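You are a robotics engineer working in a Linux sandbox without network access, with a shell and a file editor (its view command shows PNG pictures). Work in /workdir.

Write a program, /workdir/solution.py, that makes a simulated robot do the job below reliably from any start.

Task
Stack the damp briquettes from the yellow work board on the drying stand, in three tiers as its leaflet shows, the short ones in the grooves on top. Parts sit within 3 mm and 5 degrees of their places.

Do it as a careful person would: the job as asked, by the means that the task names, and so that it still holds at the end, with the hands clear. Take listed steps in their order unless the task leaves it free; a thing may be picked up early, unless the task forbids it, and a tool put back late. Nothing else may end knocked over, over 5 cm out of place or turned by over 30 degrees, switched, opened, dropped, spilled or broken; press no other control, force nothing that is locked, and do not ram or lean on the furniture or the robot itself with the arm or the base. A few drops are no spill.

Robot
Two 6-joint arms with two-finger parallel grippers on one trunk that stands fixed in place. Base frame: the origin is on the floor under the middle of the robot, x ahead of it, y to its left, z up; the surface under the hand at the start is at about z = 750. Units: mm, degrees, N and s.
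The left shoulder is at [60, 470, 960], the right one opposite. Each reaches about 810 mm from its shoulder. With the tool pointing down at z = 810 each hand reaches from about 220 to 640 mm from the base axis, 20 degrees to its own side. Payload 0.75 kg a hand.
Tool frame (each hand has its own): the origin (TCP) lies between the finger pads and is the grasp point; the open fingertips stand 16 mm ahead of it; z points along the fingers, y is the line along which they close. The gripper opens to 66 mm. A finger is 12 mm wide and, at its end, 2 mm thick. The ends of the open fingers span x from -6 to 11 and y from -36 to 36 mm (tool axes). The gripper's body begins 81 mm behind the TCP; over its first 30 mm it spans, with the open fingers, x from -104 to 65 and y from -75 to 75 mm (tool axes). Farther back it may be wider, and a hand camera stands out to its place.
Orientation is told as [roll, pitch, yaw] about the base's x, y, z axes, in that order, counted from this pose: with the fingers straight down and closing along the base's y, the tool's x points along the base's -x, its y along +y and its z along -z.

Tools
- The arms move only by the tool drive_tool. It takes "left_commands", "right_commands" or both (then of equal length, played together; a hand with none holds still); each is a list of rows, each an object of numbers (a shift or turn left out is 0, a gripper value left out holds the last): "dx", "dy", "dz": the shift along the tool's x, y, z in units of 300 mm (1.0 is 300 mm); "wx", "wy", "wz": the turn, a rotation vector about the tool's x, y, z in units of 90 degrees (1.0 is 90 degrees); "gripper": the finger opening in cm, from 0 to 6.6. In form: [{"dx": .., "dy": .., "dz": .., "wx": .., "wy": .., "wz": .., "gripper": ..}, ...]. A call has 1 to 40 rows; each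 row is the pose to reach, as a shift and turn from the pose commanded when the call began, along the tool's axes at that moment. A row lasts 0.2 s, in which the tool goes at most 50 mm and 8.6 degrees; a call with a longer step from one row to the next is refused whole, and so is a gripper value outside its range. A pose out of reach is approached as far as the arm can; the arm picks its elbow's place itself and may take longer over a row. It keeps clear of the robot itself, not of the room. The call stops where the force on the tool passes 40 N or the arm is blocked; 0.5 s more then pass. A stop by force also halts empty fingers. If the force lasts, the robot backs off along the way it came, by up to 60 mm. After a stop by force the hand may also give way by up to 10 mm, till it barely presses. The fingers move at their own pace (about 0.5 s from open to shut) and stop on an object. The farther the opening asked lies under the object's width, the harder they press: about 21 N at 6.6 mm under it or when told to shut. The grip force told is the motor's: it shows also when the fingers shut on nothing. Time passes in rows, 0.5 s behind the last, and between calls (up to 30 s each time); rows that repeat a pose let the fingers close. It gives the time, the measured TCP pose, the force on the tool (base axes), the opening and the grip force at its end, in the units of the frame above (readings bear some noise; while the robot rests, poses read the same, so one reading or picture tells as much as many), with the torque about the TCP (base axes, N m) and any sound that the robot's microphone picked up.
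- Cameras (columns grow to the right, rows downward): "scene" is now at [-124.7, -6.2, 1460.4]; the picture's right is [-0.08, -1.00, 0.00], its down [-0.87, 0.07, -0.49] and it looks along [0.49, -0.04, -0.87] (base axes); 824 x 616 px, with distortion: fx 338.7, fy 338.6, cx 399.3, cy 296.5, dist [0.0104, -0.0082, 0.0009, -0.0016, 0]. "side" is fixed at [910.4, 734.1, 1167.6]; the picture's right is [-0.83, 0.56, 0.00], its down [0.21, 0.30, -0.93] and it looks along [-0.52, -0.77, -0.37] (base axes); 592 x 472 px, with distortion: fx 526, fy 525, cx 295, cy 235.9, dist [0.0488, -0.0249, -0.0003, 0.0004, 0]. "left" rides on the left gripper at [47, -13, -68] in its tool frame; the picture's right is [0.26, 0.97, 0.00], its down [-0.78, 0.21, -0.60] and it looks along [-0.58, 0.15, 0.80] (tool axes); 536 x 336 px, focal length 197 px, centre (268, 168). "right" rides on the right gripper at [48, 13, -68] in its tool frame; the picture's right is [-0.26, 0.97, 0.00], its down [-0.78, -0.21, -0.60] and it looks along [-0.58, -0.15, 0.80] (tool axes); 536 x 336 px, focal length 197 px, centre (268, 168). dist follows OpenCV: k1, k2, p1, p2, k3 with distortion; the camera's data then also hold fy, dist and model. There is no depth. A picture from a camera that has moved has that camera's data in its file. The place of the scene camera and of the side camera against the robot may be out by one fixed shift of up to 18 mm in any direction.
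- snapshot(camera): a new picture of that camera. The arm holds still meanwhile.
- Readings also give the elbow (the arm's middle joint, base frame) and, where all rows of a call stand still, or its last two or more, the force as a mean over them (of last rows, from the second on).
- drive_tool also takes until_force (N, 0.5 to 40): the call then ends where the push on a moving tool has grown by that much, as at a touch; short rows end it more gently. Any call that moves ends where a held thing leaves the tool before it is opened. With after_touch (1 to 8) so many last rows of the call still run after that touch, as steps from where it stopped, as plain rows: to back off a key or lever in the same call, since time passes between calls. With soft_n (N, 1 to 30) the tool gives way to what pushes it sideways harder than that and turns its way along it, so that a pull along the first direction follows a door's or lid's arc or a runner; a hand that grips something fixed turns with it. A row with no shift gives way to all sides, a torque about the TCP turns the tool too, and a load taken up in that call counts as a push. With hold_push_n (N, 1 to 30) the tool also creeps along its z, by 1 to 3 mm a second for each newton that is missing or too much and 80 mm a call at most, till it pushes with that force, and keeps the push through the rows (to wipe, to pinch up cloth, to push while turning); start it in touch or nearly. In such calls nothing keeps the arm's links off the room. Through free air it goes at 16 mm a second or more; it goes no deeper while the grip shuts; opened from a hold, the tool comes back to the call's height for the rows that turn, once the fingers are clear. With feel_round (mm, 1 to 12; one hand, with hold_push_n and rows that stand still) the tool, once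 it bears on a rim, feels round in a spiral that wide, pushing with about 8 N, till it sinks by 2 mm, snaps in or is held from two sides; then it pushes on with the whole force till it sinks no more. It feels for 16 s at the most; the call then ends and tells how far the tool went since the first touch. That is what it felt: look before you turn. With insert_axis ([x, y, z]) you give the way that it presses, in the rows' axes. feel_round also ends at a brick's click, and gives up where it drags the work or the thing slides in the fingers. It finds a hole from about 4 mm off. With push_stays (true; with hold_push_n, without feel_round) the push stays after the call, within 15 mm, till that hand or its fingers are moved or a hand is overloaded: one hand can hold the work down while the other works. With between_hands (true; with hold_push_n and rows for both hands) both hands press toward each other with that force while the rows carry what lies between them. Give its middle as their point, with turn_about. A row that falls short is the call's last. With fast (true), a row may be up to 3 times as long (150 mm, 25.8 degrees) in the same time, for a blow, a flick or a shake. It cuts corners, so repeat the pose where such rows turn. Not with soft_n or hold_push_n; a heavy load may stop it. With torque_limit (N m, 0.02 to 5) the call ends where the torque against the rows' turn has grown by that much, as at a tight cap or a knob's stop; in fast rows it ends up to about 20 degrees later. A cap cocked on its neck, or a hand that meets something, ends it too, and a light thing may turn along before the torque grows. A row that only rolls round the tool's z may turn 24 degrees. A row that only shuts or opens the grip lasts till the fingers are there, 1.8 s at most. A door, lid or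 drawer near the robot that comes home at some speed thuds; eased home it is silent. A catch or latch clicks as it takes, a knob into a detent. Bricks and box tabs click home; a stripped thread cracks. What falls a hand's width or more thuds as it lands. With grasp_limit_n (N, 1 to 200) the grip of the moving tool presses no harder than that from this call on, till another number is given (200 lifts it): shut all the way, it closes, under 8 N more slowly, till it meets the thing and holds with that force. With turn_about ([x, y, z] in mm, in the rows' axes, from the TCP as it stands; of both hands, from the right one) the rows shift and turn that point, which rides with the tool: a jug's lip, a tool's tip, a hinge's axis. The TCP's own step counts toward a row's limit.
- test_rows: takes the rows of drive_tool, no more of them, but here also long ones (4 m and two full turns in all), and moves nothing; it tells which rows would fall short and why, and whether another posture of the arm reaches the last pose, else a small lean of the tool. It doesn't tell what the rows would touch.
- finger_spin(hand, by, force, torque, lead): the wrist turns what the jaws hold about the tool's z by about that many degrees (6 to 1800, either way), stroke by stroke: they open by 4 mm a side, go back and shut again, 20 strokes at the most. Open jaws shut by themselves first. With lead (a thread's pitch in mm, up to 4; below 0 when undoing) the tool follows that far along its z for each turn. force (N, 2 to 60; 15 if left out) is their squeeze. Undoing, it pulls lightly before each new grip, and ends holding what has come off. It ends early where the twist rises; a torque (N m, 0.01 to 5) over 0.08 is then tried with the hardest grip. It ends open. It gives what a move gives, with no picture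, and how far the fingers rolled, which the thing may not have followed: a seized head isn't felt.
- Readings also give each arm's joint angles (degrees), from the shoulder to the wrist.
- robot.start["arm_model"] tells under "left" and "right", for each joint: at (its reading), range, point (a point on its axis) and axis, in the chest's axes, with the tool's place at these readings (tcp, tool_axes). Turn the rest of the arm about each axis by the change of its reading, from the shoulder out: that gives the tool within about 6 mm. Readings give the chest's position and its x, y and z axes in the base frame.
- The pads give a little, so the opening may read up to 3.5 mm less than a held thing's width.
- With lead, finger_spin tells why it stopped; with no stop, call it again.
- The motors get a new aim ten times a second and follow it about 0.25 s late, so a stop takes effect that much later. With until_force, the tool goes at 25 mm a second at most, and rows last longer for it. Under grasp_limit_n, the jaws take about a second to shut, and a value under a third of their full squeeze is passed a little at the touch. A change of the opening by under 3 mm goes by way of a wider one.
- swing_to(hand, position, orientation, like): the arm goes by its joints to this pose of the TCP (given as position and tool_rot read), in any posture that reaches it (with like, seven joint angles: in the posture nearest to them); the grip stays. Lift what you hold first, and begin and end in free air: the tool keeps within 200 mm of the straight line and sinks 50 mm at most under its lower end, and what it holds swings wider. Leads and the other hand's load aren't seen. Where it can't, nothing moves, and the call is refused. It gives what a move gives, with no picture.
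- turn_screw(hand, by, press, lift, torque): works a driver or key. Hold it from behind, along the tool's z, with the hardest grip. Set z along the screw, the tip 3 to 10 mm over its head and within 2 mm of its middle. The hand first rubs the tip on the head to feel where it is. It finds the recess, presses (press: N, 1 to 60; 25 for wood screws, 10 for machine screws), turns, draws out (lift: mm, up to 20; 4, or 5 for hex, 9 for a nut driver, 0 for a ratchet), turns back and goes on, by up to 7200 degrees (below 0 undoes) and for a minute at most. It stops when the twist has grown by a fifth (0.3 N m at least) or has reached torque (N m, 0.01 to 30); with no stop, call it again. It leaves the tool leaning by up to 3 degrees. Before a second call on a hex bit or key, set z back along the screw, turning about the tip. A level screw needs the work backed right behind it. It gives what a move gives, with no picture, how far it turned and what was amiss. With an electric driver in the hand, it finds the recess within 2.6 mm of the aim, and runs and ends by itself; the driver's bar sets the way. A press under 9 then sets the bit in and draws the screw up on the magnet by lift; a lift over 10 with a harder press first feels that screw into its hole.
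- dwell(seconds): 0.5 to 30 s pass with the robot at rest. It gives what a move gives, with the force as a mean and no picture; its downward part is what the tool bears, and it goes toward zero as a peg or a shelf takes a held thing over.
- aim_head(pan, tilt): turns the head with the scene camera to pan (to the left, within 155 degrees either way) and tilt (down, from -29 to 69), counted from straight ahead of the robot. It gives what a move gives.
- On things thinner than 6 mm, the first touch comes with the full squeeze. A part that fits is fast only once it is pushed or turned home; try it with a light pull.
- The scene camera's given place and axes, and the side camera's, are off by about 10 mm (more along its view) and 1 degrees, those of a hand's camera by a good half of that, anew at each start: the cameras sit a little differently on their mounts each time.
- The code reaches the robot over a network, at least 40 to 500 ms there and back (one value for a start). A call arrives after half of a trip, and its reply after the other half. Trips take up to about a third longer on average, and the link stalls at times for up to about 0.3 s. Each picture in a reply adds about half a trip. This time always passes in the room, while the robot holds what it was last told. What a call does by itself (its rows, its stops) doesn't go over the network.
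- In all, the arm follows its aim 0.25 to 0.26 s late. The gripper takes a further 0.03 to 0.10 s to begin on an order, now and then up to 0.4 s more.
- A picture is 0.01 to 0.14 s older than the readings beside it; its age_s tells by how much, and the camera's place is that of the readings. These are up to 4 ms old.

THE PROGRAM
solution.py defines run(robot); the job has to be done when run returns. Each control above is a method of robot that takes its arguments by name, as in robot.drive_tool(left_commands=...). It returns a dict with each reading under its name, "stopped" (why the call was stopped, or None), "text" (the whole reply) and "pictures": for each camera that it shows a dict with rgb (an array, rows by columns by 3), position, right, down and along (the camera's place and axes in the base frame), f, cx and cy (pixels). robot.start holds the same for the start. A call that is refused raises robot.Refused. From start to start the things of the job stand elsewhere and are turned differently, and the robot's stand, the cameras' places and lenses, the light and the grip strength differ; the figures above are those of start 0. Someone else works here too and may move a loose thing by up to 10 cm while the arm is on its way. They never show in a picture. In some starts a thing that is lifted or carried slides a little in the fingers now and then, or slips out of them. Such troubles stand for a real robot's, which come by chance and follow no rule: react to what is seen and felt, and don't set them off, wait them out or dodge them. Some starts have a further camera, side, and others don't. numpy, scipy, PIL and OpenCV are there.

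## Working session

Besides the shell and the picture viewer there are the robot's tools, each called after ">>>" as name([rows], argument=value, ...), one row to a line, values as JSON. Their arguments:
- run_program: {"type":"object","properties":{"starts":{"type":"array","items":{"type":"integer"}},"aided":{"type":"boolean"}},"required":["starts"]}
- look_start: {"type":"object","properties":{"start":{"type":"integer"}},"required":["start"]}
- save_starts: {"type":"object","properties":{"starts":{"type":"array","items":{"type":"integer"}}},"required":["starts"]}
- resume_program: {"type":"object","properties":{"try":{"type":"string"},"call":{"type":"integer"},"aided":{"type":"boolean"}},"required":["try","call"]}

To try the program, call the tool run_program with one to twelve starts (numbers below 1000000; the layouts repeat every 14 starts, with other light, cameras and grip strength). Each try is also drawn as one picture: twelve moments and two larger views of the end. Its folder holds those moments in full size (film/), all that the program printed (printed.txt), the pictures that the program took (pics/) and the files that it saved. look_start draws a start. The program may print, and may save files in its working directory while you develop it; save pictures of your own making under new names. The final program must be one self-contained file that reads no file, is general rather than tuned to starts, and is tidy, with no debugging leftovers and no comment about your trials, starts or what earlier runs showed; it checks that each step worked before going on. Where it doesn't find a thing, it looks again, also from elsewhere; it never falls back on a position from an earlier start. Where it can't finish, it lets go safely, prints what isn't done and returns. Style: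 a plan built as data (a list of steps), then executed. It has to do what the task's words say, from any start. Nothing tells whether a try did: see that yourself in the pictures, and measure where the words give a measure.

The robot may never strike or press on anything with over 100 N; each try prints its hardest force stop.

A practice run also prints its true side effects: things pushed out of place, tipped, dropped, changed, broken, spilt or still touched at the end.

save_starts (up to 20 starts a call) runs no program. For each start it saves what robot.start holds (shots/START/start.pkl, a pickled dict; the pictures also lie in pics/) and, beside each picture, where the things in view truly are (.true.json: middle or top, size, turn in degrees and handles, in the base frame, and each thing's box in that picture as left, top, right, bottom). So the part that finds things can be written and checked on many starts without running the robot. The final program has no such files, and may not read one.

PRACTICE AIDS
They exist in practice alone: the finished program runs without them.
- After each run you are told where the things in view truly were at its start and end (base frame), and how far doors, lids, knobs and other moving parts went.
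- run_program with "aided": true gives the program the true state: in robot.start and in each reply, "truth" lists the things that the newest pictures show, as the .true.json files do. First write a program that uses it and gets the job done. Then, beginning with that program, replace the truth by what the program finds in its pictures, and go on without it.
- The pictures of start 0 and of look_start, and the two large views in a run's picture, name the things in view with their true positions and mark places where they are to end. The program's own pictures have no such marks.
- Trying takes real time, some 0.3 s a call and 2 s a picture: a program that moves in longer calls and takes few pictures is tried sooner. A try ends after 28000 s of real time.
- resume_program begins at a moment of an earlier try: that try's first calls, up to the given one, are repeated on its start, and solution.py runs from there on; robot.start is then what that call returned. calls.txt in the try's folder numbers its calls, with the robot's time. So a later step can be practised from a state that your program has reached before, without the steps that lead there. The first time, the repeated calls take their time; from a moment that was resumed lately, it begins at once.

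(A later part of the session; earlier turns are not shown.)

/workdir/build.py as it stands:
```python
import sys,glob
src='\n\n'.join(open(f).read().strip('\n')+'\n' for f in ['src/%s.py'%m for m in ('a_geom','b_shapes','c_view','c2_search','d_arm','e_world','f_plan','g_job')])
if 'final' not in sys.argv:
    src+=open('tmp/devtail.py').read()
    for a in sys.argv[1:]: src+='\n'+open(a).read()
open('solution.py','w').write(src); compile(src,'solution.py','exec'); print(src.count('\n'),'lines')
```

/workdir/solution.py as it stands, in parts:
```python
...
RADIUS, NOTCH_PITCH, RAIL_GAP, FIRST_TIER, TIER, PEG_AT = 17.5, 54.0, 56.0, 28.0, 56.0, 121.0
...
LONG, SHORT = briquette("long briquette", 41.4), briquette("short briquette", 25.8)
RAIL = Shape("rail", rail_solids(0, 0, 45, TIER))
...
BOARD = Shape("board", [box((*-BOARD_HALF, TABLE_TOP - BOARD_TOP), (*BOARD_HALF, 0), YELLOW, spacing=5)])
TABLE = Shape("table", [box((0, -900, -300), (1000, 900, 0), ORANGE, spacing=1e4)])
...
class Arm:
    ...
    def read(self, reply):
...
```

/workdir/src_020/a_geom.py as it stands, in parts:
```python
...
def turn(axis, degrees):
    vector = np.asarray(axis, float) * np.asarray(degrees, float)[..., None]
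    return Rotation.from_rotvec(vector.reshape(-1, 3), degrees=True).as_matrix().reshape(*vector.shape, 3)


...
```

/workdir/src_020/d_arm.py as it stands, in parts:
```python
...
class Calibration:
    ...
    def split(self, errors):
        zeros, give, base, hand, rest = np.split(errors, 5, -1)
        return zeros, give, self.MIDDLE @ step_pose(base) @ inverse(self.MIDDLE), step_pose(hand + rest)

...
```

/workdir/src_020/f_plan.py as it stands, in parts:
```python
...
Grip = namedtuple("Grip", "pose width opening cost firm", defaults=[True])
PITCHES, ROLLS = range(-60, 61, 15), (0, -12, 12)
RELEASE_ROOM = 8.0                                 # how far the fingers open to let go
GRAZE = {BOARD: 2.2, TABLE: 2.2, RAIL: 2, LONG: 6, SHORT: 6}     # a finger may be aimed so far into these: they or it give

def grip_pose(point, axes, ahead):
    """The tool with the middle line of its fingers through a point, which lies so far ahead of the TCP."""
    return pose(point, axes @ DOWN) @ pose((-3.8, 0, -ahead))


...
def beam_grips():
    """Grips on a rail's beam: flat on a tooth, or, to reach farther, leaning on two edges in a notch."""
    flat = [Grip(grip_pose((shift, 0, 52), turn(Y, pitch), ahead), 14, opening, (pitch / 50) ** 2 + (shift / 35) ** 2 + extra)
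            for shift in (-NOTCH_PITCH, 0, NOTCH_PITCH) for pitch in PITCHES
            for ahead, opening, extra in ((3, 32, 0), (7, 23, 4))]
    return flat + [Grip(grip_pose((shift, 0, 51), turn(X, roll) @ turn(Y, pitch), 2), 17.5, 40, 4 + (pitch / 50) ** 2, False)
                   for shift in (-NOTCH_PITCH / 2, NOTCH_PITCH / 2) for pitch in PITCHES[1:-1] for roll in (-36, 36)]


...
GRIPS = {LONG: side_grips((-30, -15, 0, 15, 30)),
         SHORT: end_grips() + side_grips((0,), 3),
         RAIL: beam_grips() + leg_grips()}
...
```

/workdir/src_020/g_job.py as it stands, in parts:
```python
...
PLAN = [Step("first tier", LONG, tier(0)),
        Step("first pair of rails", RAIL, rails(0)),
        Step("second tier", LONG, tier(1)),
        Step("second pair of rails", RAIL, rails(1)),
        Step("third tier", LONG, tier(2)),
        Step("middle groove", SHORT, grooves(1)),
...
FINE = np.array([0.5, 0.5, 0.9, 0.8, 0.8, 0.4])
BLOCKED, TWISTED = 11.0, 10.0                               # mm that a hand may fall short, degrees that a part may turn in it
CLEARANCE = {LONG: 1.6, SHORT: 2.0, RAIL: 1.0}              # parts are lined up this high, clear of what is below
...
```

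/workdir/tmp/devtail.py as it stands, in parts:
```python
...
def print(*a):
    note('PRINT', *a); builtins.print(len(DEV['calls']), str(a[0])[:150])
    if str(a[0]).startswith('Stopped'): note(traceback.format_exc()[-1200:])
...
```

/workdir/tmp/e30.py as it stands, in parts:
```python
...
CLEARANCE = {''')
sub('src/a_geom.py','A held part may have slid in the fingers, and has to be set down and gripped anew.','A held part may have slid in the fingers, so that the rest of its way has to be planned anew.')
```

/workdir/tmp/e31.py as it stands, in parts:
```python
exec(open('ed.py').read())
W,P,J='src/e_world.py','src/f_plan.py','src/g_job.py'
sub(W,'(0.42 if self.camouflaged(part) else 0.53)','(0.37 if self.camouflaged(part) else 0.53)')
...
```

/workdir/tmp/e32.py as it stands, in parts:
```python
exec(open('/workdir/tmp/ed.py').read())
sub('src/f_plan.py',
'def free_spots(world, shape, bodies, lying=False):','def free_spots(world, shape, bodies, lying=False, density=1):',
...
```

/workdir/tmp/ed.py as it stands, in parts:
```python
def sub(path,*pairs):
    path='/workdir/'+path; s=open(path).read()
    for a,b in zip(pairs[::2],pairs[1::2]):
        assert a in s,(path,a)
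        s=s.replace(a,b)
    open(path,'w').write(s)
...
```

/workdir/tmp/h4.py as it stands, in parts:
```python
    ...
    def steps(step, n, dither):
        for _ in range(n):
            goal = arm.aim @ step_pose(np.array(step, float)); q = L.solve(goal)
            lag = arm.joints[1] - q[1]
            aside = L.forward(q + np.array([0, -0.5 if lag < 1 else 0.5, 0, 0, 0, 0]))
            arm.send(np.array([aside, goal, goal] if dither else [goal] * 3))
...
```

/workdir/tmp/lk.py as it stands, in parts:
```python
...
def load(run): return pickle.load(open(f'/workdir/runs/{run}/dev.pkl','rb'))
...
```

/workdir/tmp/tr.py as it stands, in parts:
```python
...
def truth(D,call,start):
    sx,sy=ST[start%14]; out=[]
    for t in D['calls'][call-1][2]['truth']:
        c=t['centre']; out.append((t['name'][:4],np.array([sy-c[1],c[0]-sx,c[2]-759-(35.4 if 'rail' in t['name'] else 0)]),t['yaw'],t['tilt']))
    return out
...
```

```bash
cd /workdir/tmp && cat > q25.py <<'E'
from tr import *
r,start,a,b=sys.argv[1],int(sys.argv[1].split('start')[1]),int(sys.argv[2]),int(sys.argv[3])
D=pickle.load(open('../runs/%s/dev.pkl'%r,'rb')); last=None
for c in range(a,b):
    if 'truth' not in D['calls'][c-1][2]: continue
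    T=sorted([tuple(t[1].round(1)) for t in truth(D,c,start) if t[0]=='long' and t[1][2]>140])
    s=' '.join('%.0f,%.0f,%.0f'%t for t in T)
    if s!=last: print(c,D['calls'][c-1][0],s)
    last=s
E
python3 q25.py 020_start164 440 635; grep -n "fit#" ../runs/020_start164/log.txt | awk -F: '$1>640 && $1<710' | cut -c1-220
```

```text
440 snapshot -26,0,157 28,0,157 83,-1,157
452 drive_tool -26,0,157 5,67,227 28,0,157 83,-1,157
453 drive_tool -80,1,188 -26,0,157 28,0,157 83,-1,157
455 drive_tool -81,1,161 -26,0,157 28,0,157 83,-1,157
456 drive_tool -82,1,160 -26,0,157 28,0,157 83,-1,157
458 drive_tool -81,1,157 -26,0,157 28,0,157 83,-1,157
558 drive_tool -82,1,157 -26,0,157 28,0,157 83,-1,157
592 drive_tool -82,1,157 -26,0,157 28,0,157 82,-2,158
593 drive_tool -82,1,157 -26,0,157 28,0,157 82,-2,188
595 drive_tool -82,1,157 -26,0,157 28,0,157 82,-2,187
597 drive_tool -82,1,157 -26,0,157 28,0,157 81,-1,163
598 drive_tool -82,1,157 -26,0,157 28,0,157 81,-1,159
599 drive_tool -82,1,157 -26,0,157 28,0,157 81,0,160
601 drive_tool -82,1,157 -26,0,157 28,0,157 81,1,161
602 drive_tool -82,1,157 -26,0,157 28,0,157 80,1,160
603 drive_tool -82,1,157 -26,0,157 28,0,157 80,0,160
606 drive_tool -82,1,157 -26,0,157 28,0,157 82,0,160
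607 drive_tool -82,1,157 -26,0,157 28,0,157 81,0,160
609 drive_tool -82,1,157 -26,0,157 28,0,157 81,0,157
643:509 829   fit#322 step 0.2 0.0 -0.3 -0.0 -0.0 0.0 | bo100/77 RA99/35 RA100/33 LO95/22 LO100/30 LO100/21 SH69/25 0.4s
647:512 832   fit#323 step -0.0 -0.1 0.1 0.0 0.0 0.0 | bo99/76 RA97/37 RA90/31 LO100/27 LO100/23 SH77/8 0.2s
651:515 835   fit#324 step 0.1 -0.1 -0.1 0.0 -0.0 0.0 | st100/8 bo100/83 RA93/44 RA100/39 LO90/39 LO100/26 SH89/15 sh74/36 0.3s
658:521 853   fit#326 step -0.2 0.6 -0.4 -0.1 -0.0 -0.1 | bo100/47 sh88/48 0.1s
660:523 855   fit#331 step -0.1 -0.1 -0.1 0.0 -0.0 0.0 | bo100/41 sh86/58 0.0s
667:530 863   fit#332 step -0.1 0.1 -0.1 -0.0 -0.0 -0.0 | bo100/28 0.0s
671:532 869   fit#334 step -0.0 -0.0 -0.0 -0.0 -0.0 0.0 | bo100/27 0.0s
675:535 872   fit#335 step -0.0 0.0 -0.0 -0.0 -0.0 0.0 | bo100/21 0.0s
679:538 875   fit#336 step -0.1 0.5 0.0 -0.0 -0.0 0.0 | bo100/36 sh100/68 0.0s
686:544 890   fit#339 step -0.2 0.3 -0.0 -0.0 -0.0 0.0 | bo100/70 sh99/68 0.1s
688:546 892   fit#344 step 0.0 -0.0 0.0 -0.0 0.0 0.0 | bo100/53 sh95/65 0.1s
694:552 900   fit#345 step -0.1 0.0 -0.0 0.0 -0.0 -0.0 | bo93/27 0.0s
698:554 904   fit#356 step 0.2 0.3 -0.2 0.0 -0.0 0.0 | st100/12 bo100/106 RA93/58 RA83/9 RA78/29 LO84/61 LO93/30 LO100/20 SH86/26 SH85/28 0.4s
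702:557 907   fit#357 step 0.1 -0.1 -0.0 -0.0 -0.0 0.0 | bo100/78 RA97/34 RA89/7 RA71/8 LO72/67 LO94/16 LO100/21 LO100/14 SH91/36 0.3s
706:560 910   fit#358 step 0.2 0.2 -0.1 0.0 -0.0 -0.0 | st100/11 bo100/148 RA96/33 RA89/21 LO82/68 LO96/24 LO97/39 LO89/35 SH89/31 SH73/22 sh81/35 0.5s
```

```bash
cd /workdir && python3 build.py final && awk '{ if (length($0)>124) print FILENAME": "FNR": "length($0) }' solution.py; python3 -m pyflakes solution.py 2>&1 | head; grep -n -i "start \|trial\|debug\|truth\|open(" solution.py | head; head -40 solution.py; cp solution.py tmp/solution_021.py
```

```text
1828 lines
solution.py: 1124: 126
solution.py: 1127: 125
solution.py: 1417: 127
python3.13: No module named pyflakes
1496:            rivals = [Body(part.shape, start @ part.pivot @ step_pose(move) @ inverse(part.pivot)) for move in moves]
import contextlib
import itertools
from collections import namedtuple

import cv2
import numpy as np
from scipy.spatial.transform import Rotation


class Trouble(Exception):
    """Something did not work out."""


class Slid(Trouble):
    """A held part may have slid in the fingers, so that the rest of its way has to be planned anew."""


# ---------------------------------------------------------------- poses (4 x 4, or arrays of them; mm and degrees)

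X, Y, Z = np.eye(3)
DOWN = np.diag([-1.0, 1.0, -1.0])     # the tool's axes with the fingers straight down


def pose(position=(0, 0, 0), axes=np.eye(3)):
    position = np.asarray(position, float)
    T = np.zeros(np.broadcast_shapes(position.shape[:-1], axes.shape[:-2]) + (4, 4))
    T[..., :3, :3], T[..., :3, 3], T[..., 3, 3] = axes, position, 1
    return T


def turn(axis, degrees):
    vector = np.asarray(axis, float) * np.asarray(degrees, float)[..., None]
    return Rotation.from_rotvec(vector.reshape(-1, 3), degrees=True).as_matrix().reshape(*vector.shape, 3)


def turned(axis, degrees):
    return pose(axes=turn(axis, degrees))


def turn_of(axes):
```

```bash
cd /workdir && sed -n '1124p;1127p;1417p' solution.py && cat > tmp/e33.py <<'E'
exec(open('/workdir/tmp/ed.py').read())
sub('src/a_geom.py','import contextlib\n','''"""Stacks damp briquettes on a drying stand: three tiers of long ones on notched rails, and short ones on top.

PLAN lists the steps. For each part, the scene camera tells roughly what lies where; a planner picks the hand, the grip
and any stopovers on the board; and the hand's own camera guides the taking and the placing, and checks the result.
"""
import contextlib
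''')
sub('src/f_plan.py',
"# A finger","# A finger") if False else None
sub('src/f_plan.py',
"GRAZE = {BOARD: 2.2, TABLE: 2.2, RAIL: 2, LONG: 6, SHORT: 6}     # a finger may be aimed so far into these: they or it give",
"GRAZE = {BOARD: 2.2, TABLE: 2.2, RAIL: 2, LONG: 6, SHORT: 6}     # a finger may be aimed so far into these; they give")
sub('src/f_plan.py',
"""    flat = [Grip(grip_pose((shift, 0, 52), turn(Y, pitch), ahead), 14, opening, (pitch / 50) ** 2 + (shift / 35) ** 2 + extra)
""","""    flat = [Grip(grip_pose((x, 0, 52), turn(Y, pitch), ahead), 14, opening, (pitch / 50) ** 2 + (x / 35) ** 2 + extra)
""",
"            for shift in (-NOTCH_PITCH, 0, NOTCH_PITCH) for pitch in PITCHES\n","            for x in (-NOTCH_PITCH, 0, NOTCH_PITCH) for pitch in PITCHES\n",
"""    return flat + [Grip(grip_pose((shift, 0, 51), turn(X, roll) @ turn(Y, pitch), 2), 17.5, 40, 4 + (pitch / 50) ** 2, False)
                   for shift in (-NOTCH_PITCH / 2, NOTCH_PITCH / 2) for pitch in PITCHES[1:-1] for roll in (-36, 36)]""",
"""    return flat + [Grip(grip_pose((x, 0, 51), turn(X, roll) @ turn(Y, pitch), 2), 17.5, 40, 4 + (pitch / 50) ** 2, False)
                   for x in (-NOTCH_PITCH / 2, NOTCH_PITCH / 2) for pitch in PITCHES[1:-1] for roll in (-36, 36)]""")
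sub('src/g_job.py',"BLOCKED, TWISTED = 11.0, 10.0                               # mm that a hand may fall short, degrees that a part may turn in it",
"BLOCKED = 11.0                                              # mm that a reaching hand may fall short\nTWISTED = 10.0                                              # degrees that a part may turn in the hand on its way")
E
python3 tmp/e33.py && python3 build.py final && awk '{ if (length($0)>123) print FNR": "length($0) }' solution.py; cp solution.py tmp/solution_021.py; python3 -c "
import importlib.util as u; s=u.spec_from_file_location('s','solution.py'); m=u.module_from_spec(s); s.loader.exec_module(m); print(len(m.GRIPS[m.RAIL]), m.run)"
```

```text
    flat = [Grip(grip_pose((shift, 0, 52), turn(Y, pitch), ahead), 14, opening, (pitch / 50) ** 2 + (shift / 35) ** 2 + extra)
    return flat + [Grip(grip_pose((shift, 0, 51), turn(X, roll) @ turn(Y, pitch), 2), 17.5, 40, 4 + (pitch / 50) ** 2, False)
BLOCKED, TWISTED = 11.0, 10.0                               # mm that a hand may fall short, degrees that a part may turn in it
1834 lines
1076: 124
1497: 124
102 <function run at 0x7fdf25959f80>
```

>>> run_program(starts=[200,201,202,203,204,205,206,207,208,209,210,211])

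```text
start 200: the program ran to its end; ended at 1259 s after 661 calls; force stops 0; side effects: none; picture: runs/021_start200/film.png
truly, at the start (base frame, mm): long damp briquette middle [346.0, 293.0, 776.0], turned 79.0 degrees; long damp briquette middle [430.0, 279.0, 776.0], turned 90.0 degrees; long damp briquette middle [486.0, 279.0, 776.0], turned -88.0 degrees; long damp briquette middle [542.0, 279.0, 776.0], turned -91.0 degrees; notched rail middle [523.0, 59.0, 794.0], turned -90.0 degrees; notched rail middle [570.0, 59.0, 794.0], turned -90.0 degrees; long damp briquette middle [598.0, 279.0, 776.0], turned 91.0 degrees; long damp briquette middle [654.0, 279.0, 776.0], turned -92.0 degrees; long damp briquette middle [374.0, -161.0, 776.0], turned -90.0 degrees; long damp briquette middle [430.0, -161.0, 776.0], turned 92.0 degrees; notched rail middle [617.0, 59.0, 794.0], turned -90.0 degrees; notched rail middle [664.0, 59.0, 794.0], turned -90.0 degrees; long damp briquette middle [486.0, -161.0, 776.0], turned -91.0 degrees; long damp briquette middle [558.0, -148.0, 776.0], turned -152.0 degrees; long damp briquette middle [739.0, -181.0, 767.0], turned -60.0 degrees; long damp briquette middle [654.0, -161.0, 776.0], turned -90.0 degrees
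truly, at the end (base frame, mm): long damp briquette middle [419.0, 32.0, 804.0], turned -179.0 degrees; long damp briquette middle [419.0, 140.0, 804.0], turned -179.0 degrees; long damp briquette middle [418.0, 85.0, 804.0], turned 1.0 degrees; long damp briquette middle [420.0, 139.0, 860.0], turned 1.0 degrees; notched rail middle [447.0, 58.0, 822.0], turned -90.0 degrees; notched rail middle [392.0, 59.0, 822.0], turned -90.0 degrees; long damp briquette middle [419.0, 87.0, 860.0], turned -179.0 degrees; long damp briquette middle [419.0, 32.0, 860.0], turned 1.0 degrees; long damp briquette middle [418.0, -22.0, 804.0], turned 0.0 degrees; long damp briquette middle [419.0, 86.0, 916.0], turned 0.0 degrees; notched rail middle [391.0, 59.0, 878.0], turned 90.0 degrees; notched rail middle [447.0, 58.0, 878.0], turned 90.0 degrees; long damp briquette middle [419.0, -23.0, 916.0], turned -180.0 degrees; long damp briquette middle [419.0, -22.0, 860.0], turned -179.0 degrees; long damp briquette middle [419.0, 141.0, 916.0], turned -180.0 degrees; long damp briquette middle [419.0, 31.0, 916.0], turned 178.0 degrees
All briquettes are stacked.

start 201: the program ran to its end; ended at 1009 s after 561 calls; force stops 0; side effects: none; picture: runs/021_start201/film.png
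truly, at the start (base frame, mm): long damp briquette middle [274.0, 279.0, 776.0], turned -92.0 degrees; long damp briquette middle [330.0, 279.0, 776.0], turned 90.0 degrees; long damp briquette middle [386.0, 279.0, 776.0], turned -88.0 degrees; long damp briquette middle [442.0, 279.0, 776.0], turned -91.0 degrees; notched rail middle [423.0, 59.0, 794.0], turned -90.0 degrees; notched rail middle [470.0, 59.0, 794.0], turned -90.0 degrees; long damp briquette middle [498.0, 279.0, 776.0], turned 91.0 degrees; long damp briquette middle [554.0, 279.0, 776.0], turned -92.0 degrees; long damp briquette middle [279.0, -236.0, 776.0], turned 3.0 degrees; long damp briquette middle [264.0, -147.0, 776.0], turned -20.0 degrees; notched rail middle [517.0, 59.0, 794.0], turned -90.0 degrees; notched rail middle [564.0, 59.0, 794.0], turned -90.0 degrees; long damp briquette middle [386.0, -161.0, 776.0], turned -91.0 degrees; long damp briquette middle [442.0, -161.0, 776.0], turned -89.0 degrees; long damp briquette middle [521.0, -158.0, 776.0], turned 148.0 degrees; long damp briquette middle [680.0, -166.0, 767.0], turned -127.0 degrees
truly, at the end (base frame, mm): long damp briquette middle [319.0, 86.0, 860.0], turned 180.0 degrees; long damp briquette middle [319.0, 140.0, 804.0], turned -179.0 degrees; long damp briquette middle [319.0, 31.0, 804.0], turned -179.0 degrees; long damp briquette middle [320.0, 87.0, 804.0], turned -179.0 degrees; notched rail middle [290.0, 59.0, 822.0], turned -90.0 degrees; notched rail middle [347.0, 58.0, 822.0], turned 90.0 degrees; long damp briquette middle [318.0, 140.0, 860.0], turned 180.0 degrees; long damp briquette middle [319.0, 32.0, 860.0], turned 0.0 degrees; long damp briquette middle [319.0, -22.0, 804.0],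 turned 1.0 degrees; long damp briquette middle [319.0, 30.0, 917.0], turned -180.0 degrees; notched rail middle [290.0, 58.0, 878.0], turned 90.0 degrees; notched rail middle [348.0, 58.0, 878.0], turned -90.0 degrees; long damp briquette middle [319.0, 87.0, 916.0], turned 0.0 degrees; long damp briquette middle [318.0, -22.0, 860.0], turned -180.0 degrees; long damp briquette middle [319.0, -23.0, 916.0], turned -180.0 degrees; long damp briquette middle [319.0, 141.0, 916.0], turned -180.0 degrees
first tier: the long briquette does not sit in its place
third tier: the long briquette does not sit in its place
All briquettes are stacked.

start 202: the program ran to its end; ended at 958 s after 585 calls; force stops 0; side effects: none; picture: runs/021_start202/film.png
truly, at the start (base frame, mm): long damp briquette middle [274.0, 279.0, 776.0], turned -92.0 degrees; long damp briquette middle [330.0, 279.0, 776.0], turned 90.0 degrees; long damp briquette middle [386.0, 279.0, 776.0], turned -88.0 degrees; long damp briquette middle [442.0, 279.0, 776.0], turned -91.0 degrees; notched rail middle [423.0, 59.0, 794.0], turned -90.0 degrees; notched rail middle [470.0, 59.0, 794.0], turned -90.0 degrees; long damp briquette middle [498.0, 279.0, 776.0], turned 91.0 degrees; long damp briquette middle [546.0, 339.0, 776.0], turned 112.0 degrees; long damp briquette middle [253.0, -218.0, 776.0], turned -76.0 degrees; long damp briquette middle [330.0, -161.0, 776.0], turned 92.0 degrees; notched rail middle [627.0, -89.0, 785.0], turned 90.0 degrees; notched rail middle [532.0, 47.0, 794.0], turned 84.0 degrees; long damp briquette middle [386.0, -161.0, 776.0], turned -91.0 degrees; long damp briquette middle [442.0, -161.0, 776.0], turned -89.0 degrees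; long damp briquette middle [498.0, -161.0, 776.0], turned 88.0 degrees; long damp briquette middle [554.0, -161.0, 776.0], turned -90.0 degrees
truly, at the end (base frame, mm): long damp briquette middle [320.0, 141.0, 804.0], turned 1.0 degrees; long damp briquette middle [319.0, 86.0, 804.0], turned -179.0 degrees; long damp briquette middle [319.0, 32.0, 804.0], turned 1.0 degrees; long damp briquette middle [318.0, 86.0, 860.0], turned 1.0 degrees; notched rail middle [291.0, 59.0, 822.0], turned -90.0 degrees; notched rail middle [348.0, 59.0, 822.0], turned -90.0 degrees; long damp briquette middle [319.0, 140.0, 860.0], turned -178.0 degrees; long damp briquette middle [318.0, 140.0, 916.0], turned 0.0 degrees; long damp briquette middle [318.0, -22.0, 916.0], turned -179.0 degrees; long damp briquette middle [318.0, -22.0, 804.0], turned 0.0 degrees; notched rail middle [292.0, 59.0, 878.0], turned 90.0 degrees; notched rail middle [348.0, 60.0, 878.0], turned 90.0 degrees; long damp briquette middle [319.0, 86.0, 916.0], turned 0.0 degrees; long damp briquette middle [318.0, 33.0, 860.0], turned -179.0 degrees; long damp briquette middle [319.0, -22.0, 860.0], turned -179.0 degrees; long damp briquette middle [320.0, 32.0, 916.0], turned -179.0 degrees
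second tier: the long briquette does not sit in its place
third tier: the long briquette has turned in the hand
third tier: the long briquette has turned in the hand
third tier: the long briquette does not sit in its place
All briquettes are stacked.

start 203: the program ran to its end; ended at 959 s after 546 calls; force stops 0; side effects: none; picture: runs/021_start203/film.png
truly, at the start (base frame, mm): long damp briquette middle [274.0, 329.0, 776.0], turned -92.0 degrees; long damp briquette middle [330.0, 329.0, 776.0], turned 90.0 degrees; long damp briquette middle [386.0, 329.0, 776.0], turned -88.0 degrees; long damp briquette middle [442.0, 329.0, 776.0], turned -91.0 degrees; notched rail middle [423.0, 109.0, 794.0], turned -90.0 degrees; notched rail middle [470.0, 109.0, 794.0], turned -90.0 degrees; long damp briquette middle [610.0, 213.0, 767.0], turned 92.0 degrees; long damp briquette middle [513.0, 341.0, 776.0], turned 103.0 degrees; long damp briquette middle [274.0, -111.0, 776.0], turned -90.0 degrees; long damp briquette middle [330.0, -111.0, 776.0], turned 92.0 degrees; notched rail middle [517.0, 109.0, 794.0], turned -90.0 degrees; notched rail middle [564.0, 109.0, 794.0], turned -90.0 degrees; long damp briquette middle [386.0, -111.0, 776.0], turned -91.0 degrees; long damp briquette middle [442.0, -111.0, 776.0], turned -89.0 degrees; long damp briquette middle [629.0, -64.0, 767.0], turned -79.0 degrees; long damp briquette middle [622.0, -166.0, 772.0], turned 6.0 degrees
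truly, at the end (base frame, mm): long damp briquette middle [319.0, 190.0, 860.0], turned -179.0 degrees; long damp briquette middle [319.0, 29.0, 804.0], turned -179.0 degrees; long damp briquette middle [319.0, 136.0, 804.0], turned 1.0 degrees; long damp briquette middle [319.0, 83.0, 804.0], turned 1.0 degrees; notched rail middle [291.0, 108.0, 822.0], turned -90.0 degrees; notched rail middle [347.0, 109.0, 822.0], turned -90.0 degrees; long damp briquette middle [319.0, 190.0, 916.0], turned -1.0 degrees; long damp briquette middle [319.0, 190.0, 804.0], turned -179.0 degrees; long damp briquette middle [319.0, 27.0, 916.0], turned -179.0 degrees; long damp briquette middle [317.0, 135.0, 860.0], turned -1.0 degrees; notched rail middle [291.0, 109.0, 878.0], turned 90.0 degrees; notched rail middle [347.0, 108.0, 878.0], turned 90.0 degrees; long damp briquette middle [319.0, 27.0, 860.0], turned -179.0 degrees; long damp briquette middle [320.0, 81.0, 860.0], turned 1.0 degrees; long damp briquette middle [318.0, 81.0, 916.0], turned -179.0 degrees; long damp briquette middle [318.0, 136.0, 916.0], turned -179.0 degrees
All briquettes are stacked.

start 204: the program ran to its end; ended at 894 s after 535 calls; force stops 0; side effects: none; picture: runs/021_start204/film.png
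truly, at the start (base frame, mm): long damp briquette middle [274.0, 279.0, 776.0], turned -92.0 degrees; long damp briquette middle [330.0, 279.0, 776.0], turned 90.0 degrees; long damp briquette middle [386.0, 279.0, 776.0], turned -88.0 degrees; long damp briquette middle [428.0, 335.0, 776.0], turned -100.0 degrees; notched rail middle [423.0, 59.0, 794.0], turned -90.0 degrees; notched rail middle [470.0, 59.0, 794.0], turned -90.0 degrees; long damp briquette middle [579.0, 191.0, 776.0], turned 165.0 degrees; long damp briquette middle [511.0, 276.0, 776.0], turned 136.0 degrees; long damp briquette middle [274.0, -161.0, 776.0], turned -90.0 degrees; long damp briquette middle [265.0, -359.0, 767.0], turned 75.0 degrees; notched rail middle [517.0, 59.0, 794.0], turned -90.0 degrees; notched rail middle [611.0, 0.0, 785.0], turned -88.0 degrees; long damp briquette middle [310.0, -126.0, 776.0], turned -92.0 degrees; long damp briquette middle [407.0, -147.0, 776.0], turned 59.0 degrees; long damp briquette middle [498.0, -161.0, 776.0], turned 88.0 degrees; long damp briquette middle [554.0, -161.0, 776.0], turned -90.0 degrees
truly, at the end (base frame, mm): long damp briquette middle [318.0, 86.0, 860.0], turned -179.0 degrees; long damp briquette middle [319.0, 86.0, 804.0], turned -179.0 degrees; long damp briquette middle [318.0, 32.0, 804.0], turned 1.0 degrees; long damp briquette middle [320.0, 141.0, 860.0], turned 1.0 degrees; notched rail middle [290.0, 59.0, 822.0], turned -90.0 degrees; notched rail middle [346.0, 59.0, 822.0], turned 90.0 degrees; long damp briquette middle [319.0, 141.0, 917.0], turned -180.0 degrees; long damp briquette middle [319.0, 140.0, 804.0], turned -179.0 degrees; long damp briquette middle [319.0, 32.0, 916.0], turned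 -180.0 degrees; long damp briquette middle [320.0, 32.0, 860.0], turned -180.0 degrees; notched rail middle [290.0, 59.0, 878.0], turned 90.0 degrees; notched rail middle [346.0, 60.0, 878.0], turned 90.0 degrees; long damp briquette middle [319.0, 86.0, 916.0], turned 1.0 degrees; long damp briquette middle [318.0, -21.0, 804.0], turned 1.0 degrees; long damp briquette middle [318.0, -21.0, 860.0], turned 1.0 degrees; long damp briquette middle [318.0, -22.0, 916.0], turned 0.0 degrees
All briquettes are stacked.

start 205: the program ran to its end; ended at 847 s after 526 calls; force stops 0; side effects: none; picture: runs/021_start205/film.png
truly, at the start (base frame, mm): long damp briquette middle [245.0, 261.0, 776.0], turned 86.0 degrees; long damp briquette middle [330.0, 229.0, 776.0], turned 90.0 degrees; long damp briquette middle [386.0, 229.0, 776.0], turned -88.0 degrees; long damp briquette middle [442.0, 229.0, 776.0], turned -91.0 degrees; notched rail middle [423.0, 9.0, 794.0], turned -90.0 degrees; notched rail middle [470.0, 9.0, 794.0], turned -90.0 degrees; long damp briquette middle [498.0, 229.0, 776.0], turned 91.0 degrees; long damp briquette middle [561.0, 238.0, 776.0], turned 76.0 degrees; long damp briquette middle [274.0, -211.0, 776.0], turned -90.0 degrees; long damp briquette middle [330.0, -211.0, 776.0], turned 92.0 degrees; notched rail middle [517.0, 9.0, 794.0], turned -90.0 degrees; notched rail middle [564.0, 9.0, 794.0], turned -90.0 degrees; long damp briquette middle [386.0, -211.0, 776.0], turned -91.0 degrees; long damp briquette middle [442.0, -211.0, 776.0], turned -89.0 degrees; long damp briquette middle [658.0, -224.0, 767.0], turned -2.0 degrees; long damp briquette middle [615.0, -14.0, 767.0], turned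 -80.0 degrees
truly, at the end (base frame, mm): long damp briquette middle [318.0, 89.0, 916.0], turned 1.0 degrees; long damp briquette middle [319.0, 91.0, 804.0], turned -180.0 degrees; long damp briquette middle [320.0, 36.0, 804.0], turned 1.0 degrees; long damp briquette middle [321.0, 35.0, 860.0], turned -180.0 degrees; notched rail middle [291.0, 8.0, 822.0], turned -90.0 degrees; notched rail middle [347.0, 8.0, 822.0], turned -90.0 degrees; long damp briquette middle [319.0, 90.0, 860.0], turned 1.0 degrees; long damp briquette middle [319.0, 36.0, 916.0], turned -179.0 degrees; long damp briquette middle [319.0, -72.0, 804.0], turned -180.0 degrees; long damp briquette middle [319.0, -18.0, 804.0], turned 0.0 degrees; notched rail middle [348.0, 8.0, 878.0], turned -90.0 degrees; notched rail middle [291.0, 8.0, 878.0], turned -90.0 degrees; long damp briquette middle [319.0, -18.0, 860.0], turned 0.0 degrees; long damp briquette middle [319.0, -72.0, 860.0], turned -179.0 degrees; long damp briquette middle [319.0, -72.0, 916.0], turned 1.0 degrees; long damp briquette middle [319.0, -18.0, 916.0], turned 0.0 degrees
second tier: the long briquette does not sit in its place
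third tier: the long briquette does not sit in its place
All briquettes are stacked.

start 206: the program ran to its end; ended at 1087 s after 513 calls; force stops 0; side effects: none; picture: runs/021_start206/film.png
truly, at the start (base frame, mm): long damp briquette middle [274.0, 329.0, 776.0], turned -92.0 degrees; long damp briquette middle [330.0, 329.0, 776.0], turned 90.0 degrees; long damp briquette middle [386.0, 329.0, 776.0], turned -88.0 degrees; long damp briquette middle [442.0, 329.0, 776.0], turned -91.0 degrees; notched rail middle [423.0, 109.0, 794.0], turned -90.0 degrees; notched rail middle [470.0, 109.0, 794.0], turned -90.0 degrees; long damp briquette middle [485.0, 329.0, 776.0], turned -87.0 degrees; long damp briquette middle [552.0, 349.0, 776.0], turned 62.0 degrees; long damp briquette middle [292.0, -112.0, 776.0], turned -162.0 degrees; long damp briquette middle [280.0, -314.0, 767.0], turned -40.0 degrees; notched rail middle [517.0, 109.0, 794.0], turned -90.0 degrees; notched rail middle [564.0, 109.0, 794.0], turned -90.0 degrees; long damp briquette middle [386.0, -111.0, 776.0], turned -91.0 degrees; long damp briquette middle [442.0, -111.0, 776.0], turned -89.0 degrees; long damp briquette middle [498.0, -111.0, 776.0], turned 88.0 degrees; long damp briquette middle [670.0, -163.0, 767.0], turned 65.0 degrees
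truly, at the end (base frame, mm): long damp briquette middle [320.0, 190.0, 804.0], turned 1.0 degrees; long damp briquette middle [319.0, 82.0, 804.0], turned -179.0 degrees; long damp briquette middle [319.0, 135.0, 804.0], turned 1.0 degrees; long damp briquette middle [319.0, 190.0, 860.0], turned 0.0 degrees; notched rail middle [290.0, 109.0, 822.0], turned -90.0 degrees; notched rail middle [347.0, 109.0, 822.0], turned -90.0 degrees; long damp briquette middle [319.0, 136.0, 860.0], turned 1.0 degrees; long damp briquette middle [319.0, 28.0, 804.0], turned -179.0 degrees; long damp briquette middle [319.0, 83.0, 860.0], turned 0.0 degrees; long damp briquette middle [318.0, 26.0, 860.0], turned 180.0 degrees; notched rail middle [291.0, 109.0, 878.0], turned 90.0 degrees; notched rail middle [348.0, 109.0, 878.0], turned 90.0 degrees; long damp briquette middle [317.0, 137.0, 916.0], turned -179.0 degrees; long damp briquette middle [319.0, 28.0, 916.0], turned -180.0 degrees; long damp briquette middle [320.0, 190.0, 916.0], turned 0.0 degrees; long damp briquette middle [320.0, 82.0, 916.0], turned 0.0 degrees
All briquettes are stacked.

start 207: the program ran to its end; ended at 989 s after 564 calls; force stops 0; side effects: none; picture: runs/021_start207/film.png
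truly, at the start (base frame, mm): long damp briquette middle [262.0, 420.0, 776.0], turned -94.0 degrees; long damp briquette middle [330.0, 379.0, 776.0], turned 90.0 degrees; long damp briquette middle [386.0, 379.0, 776.0], turned -88.0 degrees; long damp briquette middle [442.0, 379.0, 776.0], turned -91.0 degrees; notched rail middle [423.0, 159.0, 794.0], turned -90.0 degrees; notched rail middle [470.0, 159.0, 794.0], turned -90.0 degrees; long damp briquette middle [498.0, 379.0, 776.0], turned 91.0 degrees; long damp briquette middle [556.0, 424.0, 776.0], turned -114.0 degrees; long damp briquette middle [274.0, -61.0, 776.0], turned -90.0 degrees; long damp briquette middle [330.0, -61.0, 776.0], turned 92.0 degrees; notched rail middle [517.0, 159.0, 794.0], turned -90.0 degrees; notched rail middle [564.0, 159.0, 794.0], turned -90.0 degrees; long damp briquette middle [386.0, -61.0, 776.0], turned -91.0 degrees; long damp briquette middle [442.0, -61.0, 776.0], turned -89.0 degrees; long damp briquette middle [498.0, -61.0, 776.0], turned 88.0 degrees; long damp briquette middle [679.0, -72.0, 767.0], turned 166.0 degrees
truly, at the end (base frame, mm): long damp briquette middle [319.0, 132.0, 860.0], turned -179.0 degrees; long damp briquette middle [319.0, 185.0, 804.0], turned -179.0 degrees; long damp briquette middle [319.0, 241.0, 804.0], turned 1.0 degrees; long damp briquette middle [319.0, 132.0, 804.0], turned 1.0 degrees; notched rail middle [291.0, 159.0, 822.0], turned -90.0 degrees; notched rail middle [347.0, 159.0, 822.0], turned -90.0 degrees; long damp briquette middle [319.0, 78.0, 804.0], turned -179.0 degrees; long damp briquette middle [318.0, 241.0, 860.0], turned -180.0 degrees; long damp briquette middle [319.0, 187.0, 860.0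], turned 1.0 degrees; long damp briquette middle [319.0, 240.0, 916.0], turned -179.0 degrees; notched rail middle [290.0, 159.0, 878.0], turned -90.0 degrees; notched rail middle [347.0, 159.0, 878.0], turned 90.0 degrees; long damp briquette middle [320.0, 77.0, 916.0], turned 0.0 degrees; long damp briquette middle [317.0, 78.0, 860.0], turned 179.0 degrees; long damp briquette middle [320.0, 186.0, 916.0], turned 0.0 degrees; long damp briquette middle [320.0, 132.0, 916.0], turned 0.0 degrees
middle groove: it is not clear how the short briquette sits in the hand
All briquettes are stacked.

start 208: the program ran to its end; ended at 68 s after 28 calls; force stops 0; side effects: none; picture: runs/021_start208/film.png
truly, at the start (base frame, mm): long damp briquette middle [324.0, 279.0, 776.0], turned -92.0 degrees; long damp briquette middle [380.0, 279.0, 776.0], turned 90.0 degrees; long damp briquette middle [436.0, 279.0, 776.0], turned -88.0 degrees; long damp briquette middle [492.0, 279.0, 776.0], turned -91.0 degrees; notched rail middle [473.0, 59.0, 794.0], turned -90.0 degrees; notched rail middle [520.0, 59.0, 794.0], turned -90.0 degrees; long damp briquette middle [548.0, 279.0, 776.0], turned 91.0 degrees; long damp briquette middle [604.0, 279.0, 776.0], turned -92.0 degrees; long damp briquette middle [324.0, -161.0, 776.0], turned -90.0 degrees; long damp briquette middle [380.0, -161.0, 776.0], turned 92.0 degrees; notched rail middle [567.0, 59.0, 794.0], turned -90.0 degrees; notched rail middle [599.0, 19.0, 794.0], turned -89.0 degrees; long damp briquette middle [436.0, -161.0, 776.0], turned -91.0 degrees; long damp briquette middle [492.0, -161.0, 776.0], turned -89.0 degrees; long damp briquette middle [548.0, -161.0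, 776.0], turned 88.0 degrees; long damp briquette middle [692.0, -159.0, 767.0], turned -117.0 degrees
truly, at the end (base frame, mm): long damp briquette middle [324.0, 279.0, 776.0], turned -92.0 degrees; long damp briquette middle [380.0, 279.0, 776.0], turned 90.0 degrees; long damp briquette middle [436.0, 279.0, 776.0], turned -88.0 degrees; long damp briquette middle [492.0, 279.0, 776.0], turned -91.0 degrees; notched rail middle [473.0, 59.0, 794.0], turned -90.0 degrees; notched rail middle [520.0, 59.0, 794.0], turned -90.0 degrees; long damp briquette middle [548.0, 279.0, 776.0], turned 91.0 degrees; long damp briquette middle [604.0, 279.0, 776.0], turned -92.0 degrees; long damp briquette middle [324.0, -161.0, 776.0], turned -90.0 degrees; long damp briquette middle [380.0, -161.0, 776.0], turned 92.0 degrees; notched rail middle [567.0, 59.0, 794.0], turned -90.0 degrees; notched rail middle [599.0, 19.0, 794.0], turned -89.0 degrees; long damp briquette middle [436.0, -161.0, 776.0], turned -91.0 degrees; long damp briquette middle [492.0, -161.0, 776.0], turned -89.0 degrees; long damp briquette middle [548.0, -161.0, 776.0], turned 88.0 degrees; long damp briquette middle [692.0, -159.0, 767.0], turned -117.0 degrees
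Stopped: the right hand's camera does not find the stand.
Not done: first tier, first pair of rails, second tier, second pair of rails, third tier, middle groove, outer grooves.

start 209: the program ran to its end; ended at 995 s after 565 calls; force stops 0; side effects: none; picture: runs/021_start209/film.png
truly, at the start (base frame, mm): long damp briquette middle [274.0, 279.0, 776.0], turned -92.0 degrees; long damp briquette middle [330.0, 279.0, 776.0], turned 90.0 degrees; long damp briquette middle [386.0, 279.0, 776.0], turned -88.0 degrees; long damp briquette middle [442.0, 279.0, 776.0], turned -91.0 degrees; notched rail middle [423.0, 59.0, 794.0], turned -90.0 degrees; notched rail middle [470.0, 59.0, 794.0], turned -90.0 degrees; long damp briquette middle [498.0, 279.0, 776.0], turned 91.0 degrees; long damp briquette middle [554.0, 279.0, 776.0], turned -92.0 degrees; long damp briquette middle [274.0, -161.0, 776.0], turned -90.0 degrees; long damp briquette middle [330.0, -161.0, 776.0], turned 92.0 degrees; notched rail middle [517.0, 59.0, 794.0], turned -90.0 degrees; notched rail middle [637.0, 77.0, 763.0], turned -95.0 degrees; long damp briquette middle [386.0, -161.0, 776.0], turned -91.0 degrees; long damp briquette middle [442.0, -161.0, 776.0], turned -89.0 degrees; long damp briquette middle [498.0, -161.0, 776.0], turned 88.0 degrees; long damp briquette middle [621.0, -174.0, 772.0], turned -151.0 degrees
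truly, at the end (base frame, mm): long damp briquette middle [319.0, 33.0, 860.0], turned -179.0 degrees; long damp briquette middle [319.0, 140.0, 804.0], turned -179.0 degrees; long damp briquette middle [319.0, 86.0, 804.0], turned 0.0 degrees; long damp briquette middle [319.0, 140.0, 860.0], turned 1.0 degrees; notched rail middle [290.0, 60.0, 822.0], turned -90.0 degrees; notched rail middle [347.0, 59.0, 822.0], turned 90.0 degrees; long damp briquette middle [319.0, 33.0, 804.0], turned -179.0 degrees; long damp briquette middle [319.0, 86.0, 860.0], turned 0.0 degrees; long damp briquette middle [319.0, -22.0, 804.0], turned -179.0 degrees; long damp briquette middle [319.0, 31.0, 916.0], turned 0.0 degrees; notched rail middle [291.0, 59.0, 878.0], turned 90.0 degrees; notched rail middle [347.0, 59.0, 878.0], turned 90.0 degrees; long damp briquette middle [319.0, 85.0, 916.0], turned 0.0 degrees; long damp briquette middle [319.0, -22.0, 860.0], turned -179.0 degrees; long damp briquette middle [319.0, -21.0, 916.0], turned 0.0 degrees; long damp briquette middle [319.0, 140.0, 916.0], turned -180.0 degrees
All briquettes are stacked.

start 210: the program ran to its end; ended at 935 s after 517 calls; force stops 0; side effects: none; picture: runs/021_start210/film.png
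truly, at the start (base frame, mm): long damp briquette middle [274.0, 329.0, 776.0], turned -92.0 degrees; long damp briquette middle [330.0, 329.0, 776.0], turned 90.0 degrees; long damp briquette middle [386.0, 329.0, 776.0], turned -88.0 degrees; long damp briquette middle [442.0, 329.0, 776.0], turned -91.0 degrees; notched rail middle [423.0, 109.0, 794.0], turned -90.0 degrees; notched rail middle [470.0, 109.0, 794.0], turned -90.0 degrees; long damp briquette middle [498.0, 329.0, 776.0], turned 91.0 degrees; long damp briquette middle [554.0, 329.0, 776.0], turned -92.0 degrees; long damp briquette middle [274.0, -111.0, 776.0], turned -90.0 degrees; long damp briquette middle [330.0, -111.0, 776.0], turned 92.0 degrees; notched rail middle [557.0, 113.0, 794.0], turned -88.0 degrees; notched rail middle [641.0, -24.0, 785.0], turned -91.0 degrees; long damp briquette middle [386.0, -111.0, 776.0], turned -91.0 degrees; long damp briquette middle [305.0, -321.0, 767.0], turned -68.0 degrees; long damp briquette middle [498.0, -111.0, 776.0], turned 88.0 degrees; long damp briquette middle [554.0, -111.0, 776.0], turned -90.0 degrees
truly, at the end (base frame, mm): long damp briquette middle [319.0, 190.0, 804.0], turned 1.0 degrees; long damp briquette middle [319.0, 82.0, 804.0], turned -180.0 degrees; long damp briquette middle [319.0, 136.0, 804.0], turned 1.0 degrees; long damp briquette middle [318.0, 29.0, 804.0], turned 1.0 degrees; notched rail middle [291.0, 110.0, 822.0], turned -90.0 degrees; notched rail middle [347.0, 109.0, 822.0], turned -90.0 degrees; long damp briquette middle [318.0, 190.0, 860.0], turned -179.0 degrees; long damp briquette middle [319.0, 136.0, 860.0], turned 1.0 degrees; long damp briquette middle [318.0, 190.0, 916.0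], turned 180.0 degrees; long damp briquette middle [319.0, 136.0, 916.0], turned 0.0 degrees; notched rail middle [291.0, 110.0, 878.0], turned 90.0 degrees; notched rail middle [347.0, 109.0, 878.0], turned -90.0 degrees; long damp briquette middle [319.0, 81.0, 860.0], turned -180.0 degrees; long damp briquette middle [319.0, 27.0, 860.0], turned 0.0 degrees; long damp briquette middle [320.0, 28.0, 916.0], turned 1.0 degrees; long damp briquette middle [318.0, 82.0, 916.0], turned -180.0 degrees
All briquettes are stacked.

start 211: the program ran to its end; ended at 1139 s after 680 calls; force stops 0; side effects: none; picture: runs/021_start211/film.png
truly, at the start (base frame, mm): long damp briquette middle [324.0, 329.0, 776.0], turned -92.0 degrees; long damp briquette middle [380.0, 329.0, 776.0], turned 90.0 degrees; long damp briquette middle [436.0, 329.0, 776.0], turned -88.0 degrees; long damp briquette middle [492.0, 329.0, 776.0], turned -91.0 degrees; notched rail middle [473.0, 109.0, 794.0], turned -90.0 degrees; notched rail middle [520.0, 109.0, 794.0], turned -90.0 degrees; long damp briquette middle [548.0, 329.0, 776.0], turned 91.0 degrees; long damp briquette middle [604.0, 329.0, 776.0], turned -92.0 degrees; long damp briquette middle [324.0, -111.0, 776.0], turned -90.0 degrees; long damp briquette middle [380.0, -111.0, 776.0], turned 92.0 degrees; notched rail middle [567.0, 109.0, 794.0], turned -90.0 degrees; notched rail middle [614.0, 109.0, 794.0], turned -90.0 degrees; long damp briquette middle [436.0, -111.0, 776.0], turned -91.0 degrees; long damp briquette middle [492.0, -111.0, 776.0], turned -89.0 degrees; long damp briquette middle [712.0, -149.0, 767.0], turned 172.0 degrees; long damp briquette middle [604.0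, -111.0, 776.0], turned -90.0 degrees
truly, at the end (base frame, mm): long damp briquette middle [369.0, 190.0, 804.0], turned 1.0 degrees; long damp briquette middle [369.0, 136.0, 804.0], turned -180.0 degrees; long damp briquette middle [369.0, 82.0, 804.0], turned 1.0 degrees; long damp briquette middle [368.0, 29.0, 804.0], turned 1.0 degrees; notched rail middle [341.0, 108.0, 822.0], turned -90.0 degrees; notched rail middle [397.0, 108.0, 822.0], turned 90.0 degrees; long damp briquette middle [369.0, 189.0, 860.0], turned -179.0 degrees; long damp briquette middle [368.0, 136.0, 860.0], turned 1.0 degrees; long damp briquette middle [368.0, 82.0, 860.0], turned 0.0 degrees; long damp briquette middle [370.0, 189.0, 916.0], turned 0.0 degrees; notched rail middle [341.0, 107.0, 878.0], turned 90.0 degrees; notched rail middle [397.0, 109.0, 878.0], turned -90.0 degrees; long damp briquette middle [369.0, 26.0, 916.0], turned -179.0 degrees; long damp briquette middle [369.0, 27.0, 860.0], turned -179.0 degrees; long damp briquette middle [369.0, 81.0, 916.0], turned 0.0 degrees; long damp briquette middle [369.0, 136.0, 916.0], turned -179.0 degrees
third tier: the long briquette could not be brought home
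third tier: the long briquette could not be brought home
third tier: the long briquette does not sit in its place
outer grooves: it is not clear how the short briquette sits in the hand
All briquettes are stacked.
```

```bash
cd /workdir && cp -r src src_021 && ls runs/021_start208 runs/021_start208/pics && cat runs/021_start208/calls.txt | cut -c1-120
```

```text
runs/021_start208:
calls.txt
film
film.png
pics
printed.txt
solution.py

runs/021_start208/pics:
000_left.json
000_left.png
000_right.json
000_right.png
000_scene.json
000_scene.png
000_side.json
000_side.png
007_scene.json
007_scene.png
011_left.json
011_left.png
014_left.json
014_left.png
021_right.json
021_right.png
023_right.json
023_right.png
026_right.json
026_right.png
028_right.json
028_right.png
031_right.json
031_right.png
033_right.json
033_right.png
1 2.3 s drive_tool
2 3.3 s swing_to
3 7.7 s drive_tool
4 8.7 s swing_to
5 10.1 s aim_head
6 10.4 s snapshot
7 21.6 s drive_tool
8 24.8 s drive_tool
9 25.1 s snapshot
10 28.7 s drive_tool
11 29.0 s snapshot
12 33.4 s drive_tool
13 36.9 s drive_tool
14 40.8 s drive_tool
15 44.6 s drive_tool
16 44.9 s snapshot
17 47.4 s drive_tool
18 47.7 s snapshot
19 50.5 s drive_tool
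20 50.9 s snapshot
21 53.4 s drive_tool
22 53.7 s snapshot
23 56.2 s drive_tool
24 56.5 s snapshot
25 59.0 s drive_tool
26 59.3 s snapshot
27 63.5 s drive_tool
28 67.4 s drive_tool
```

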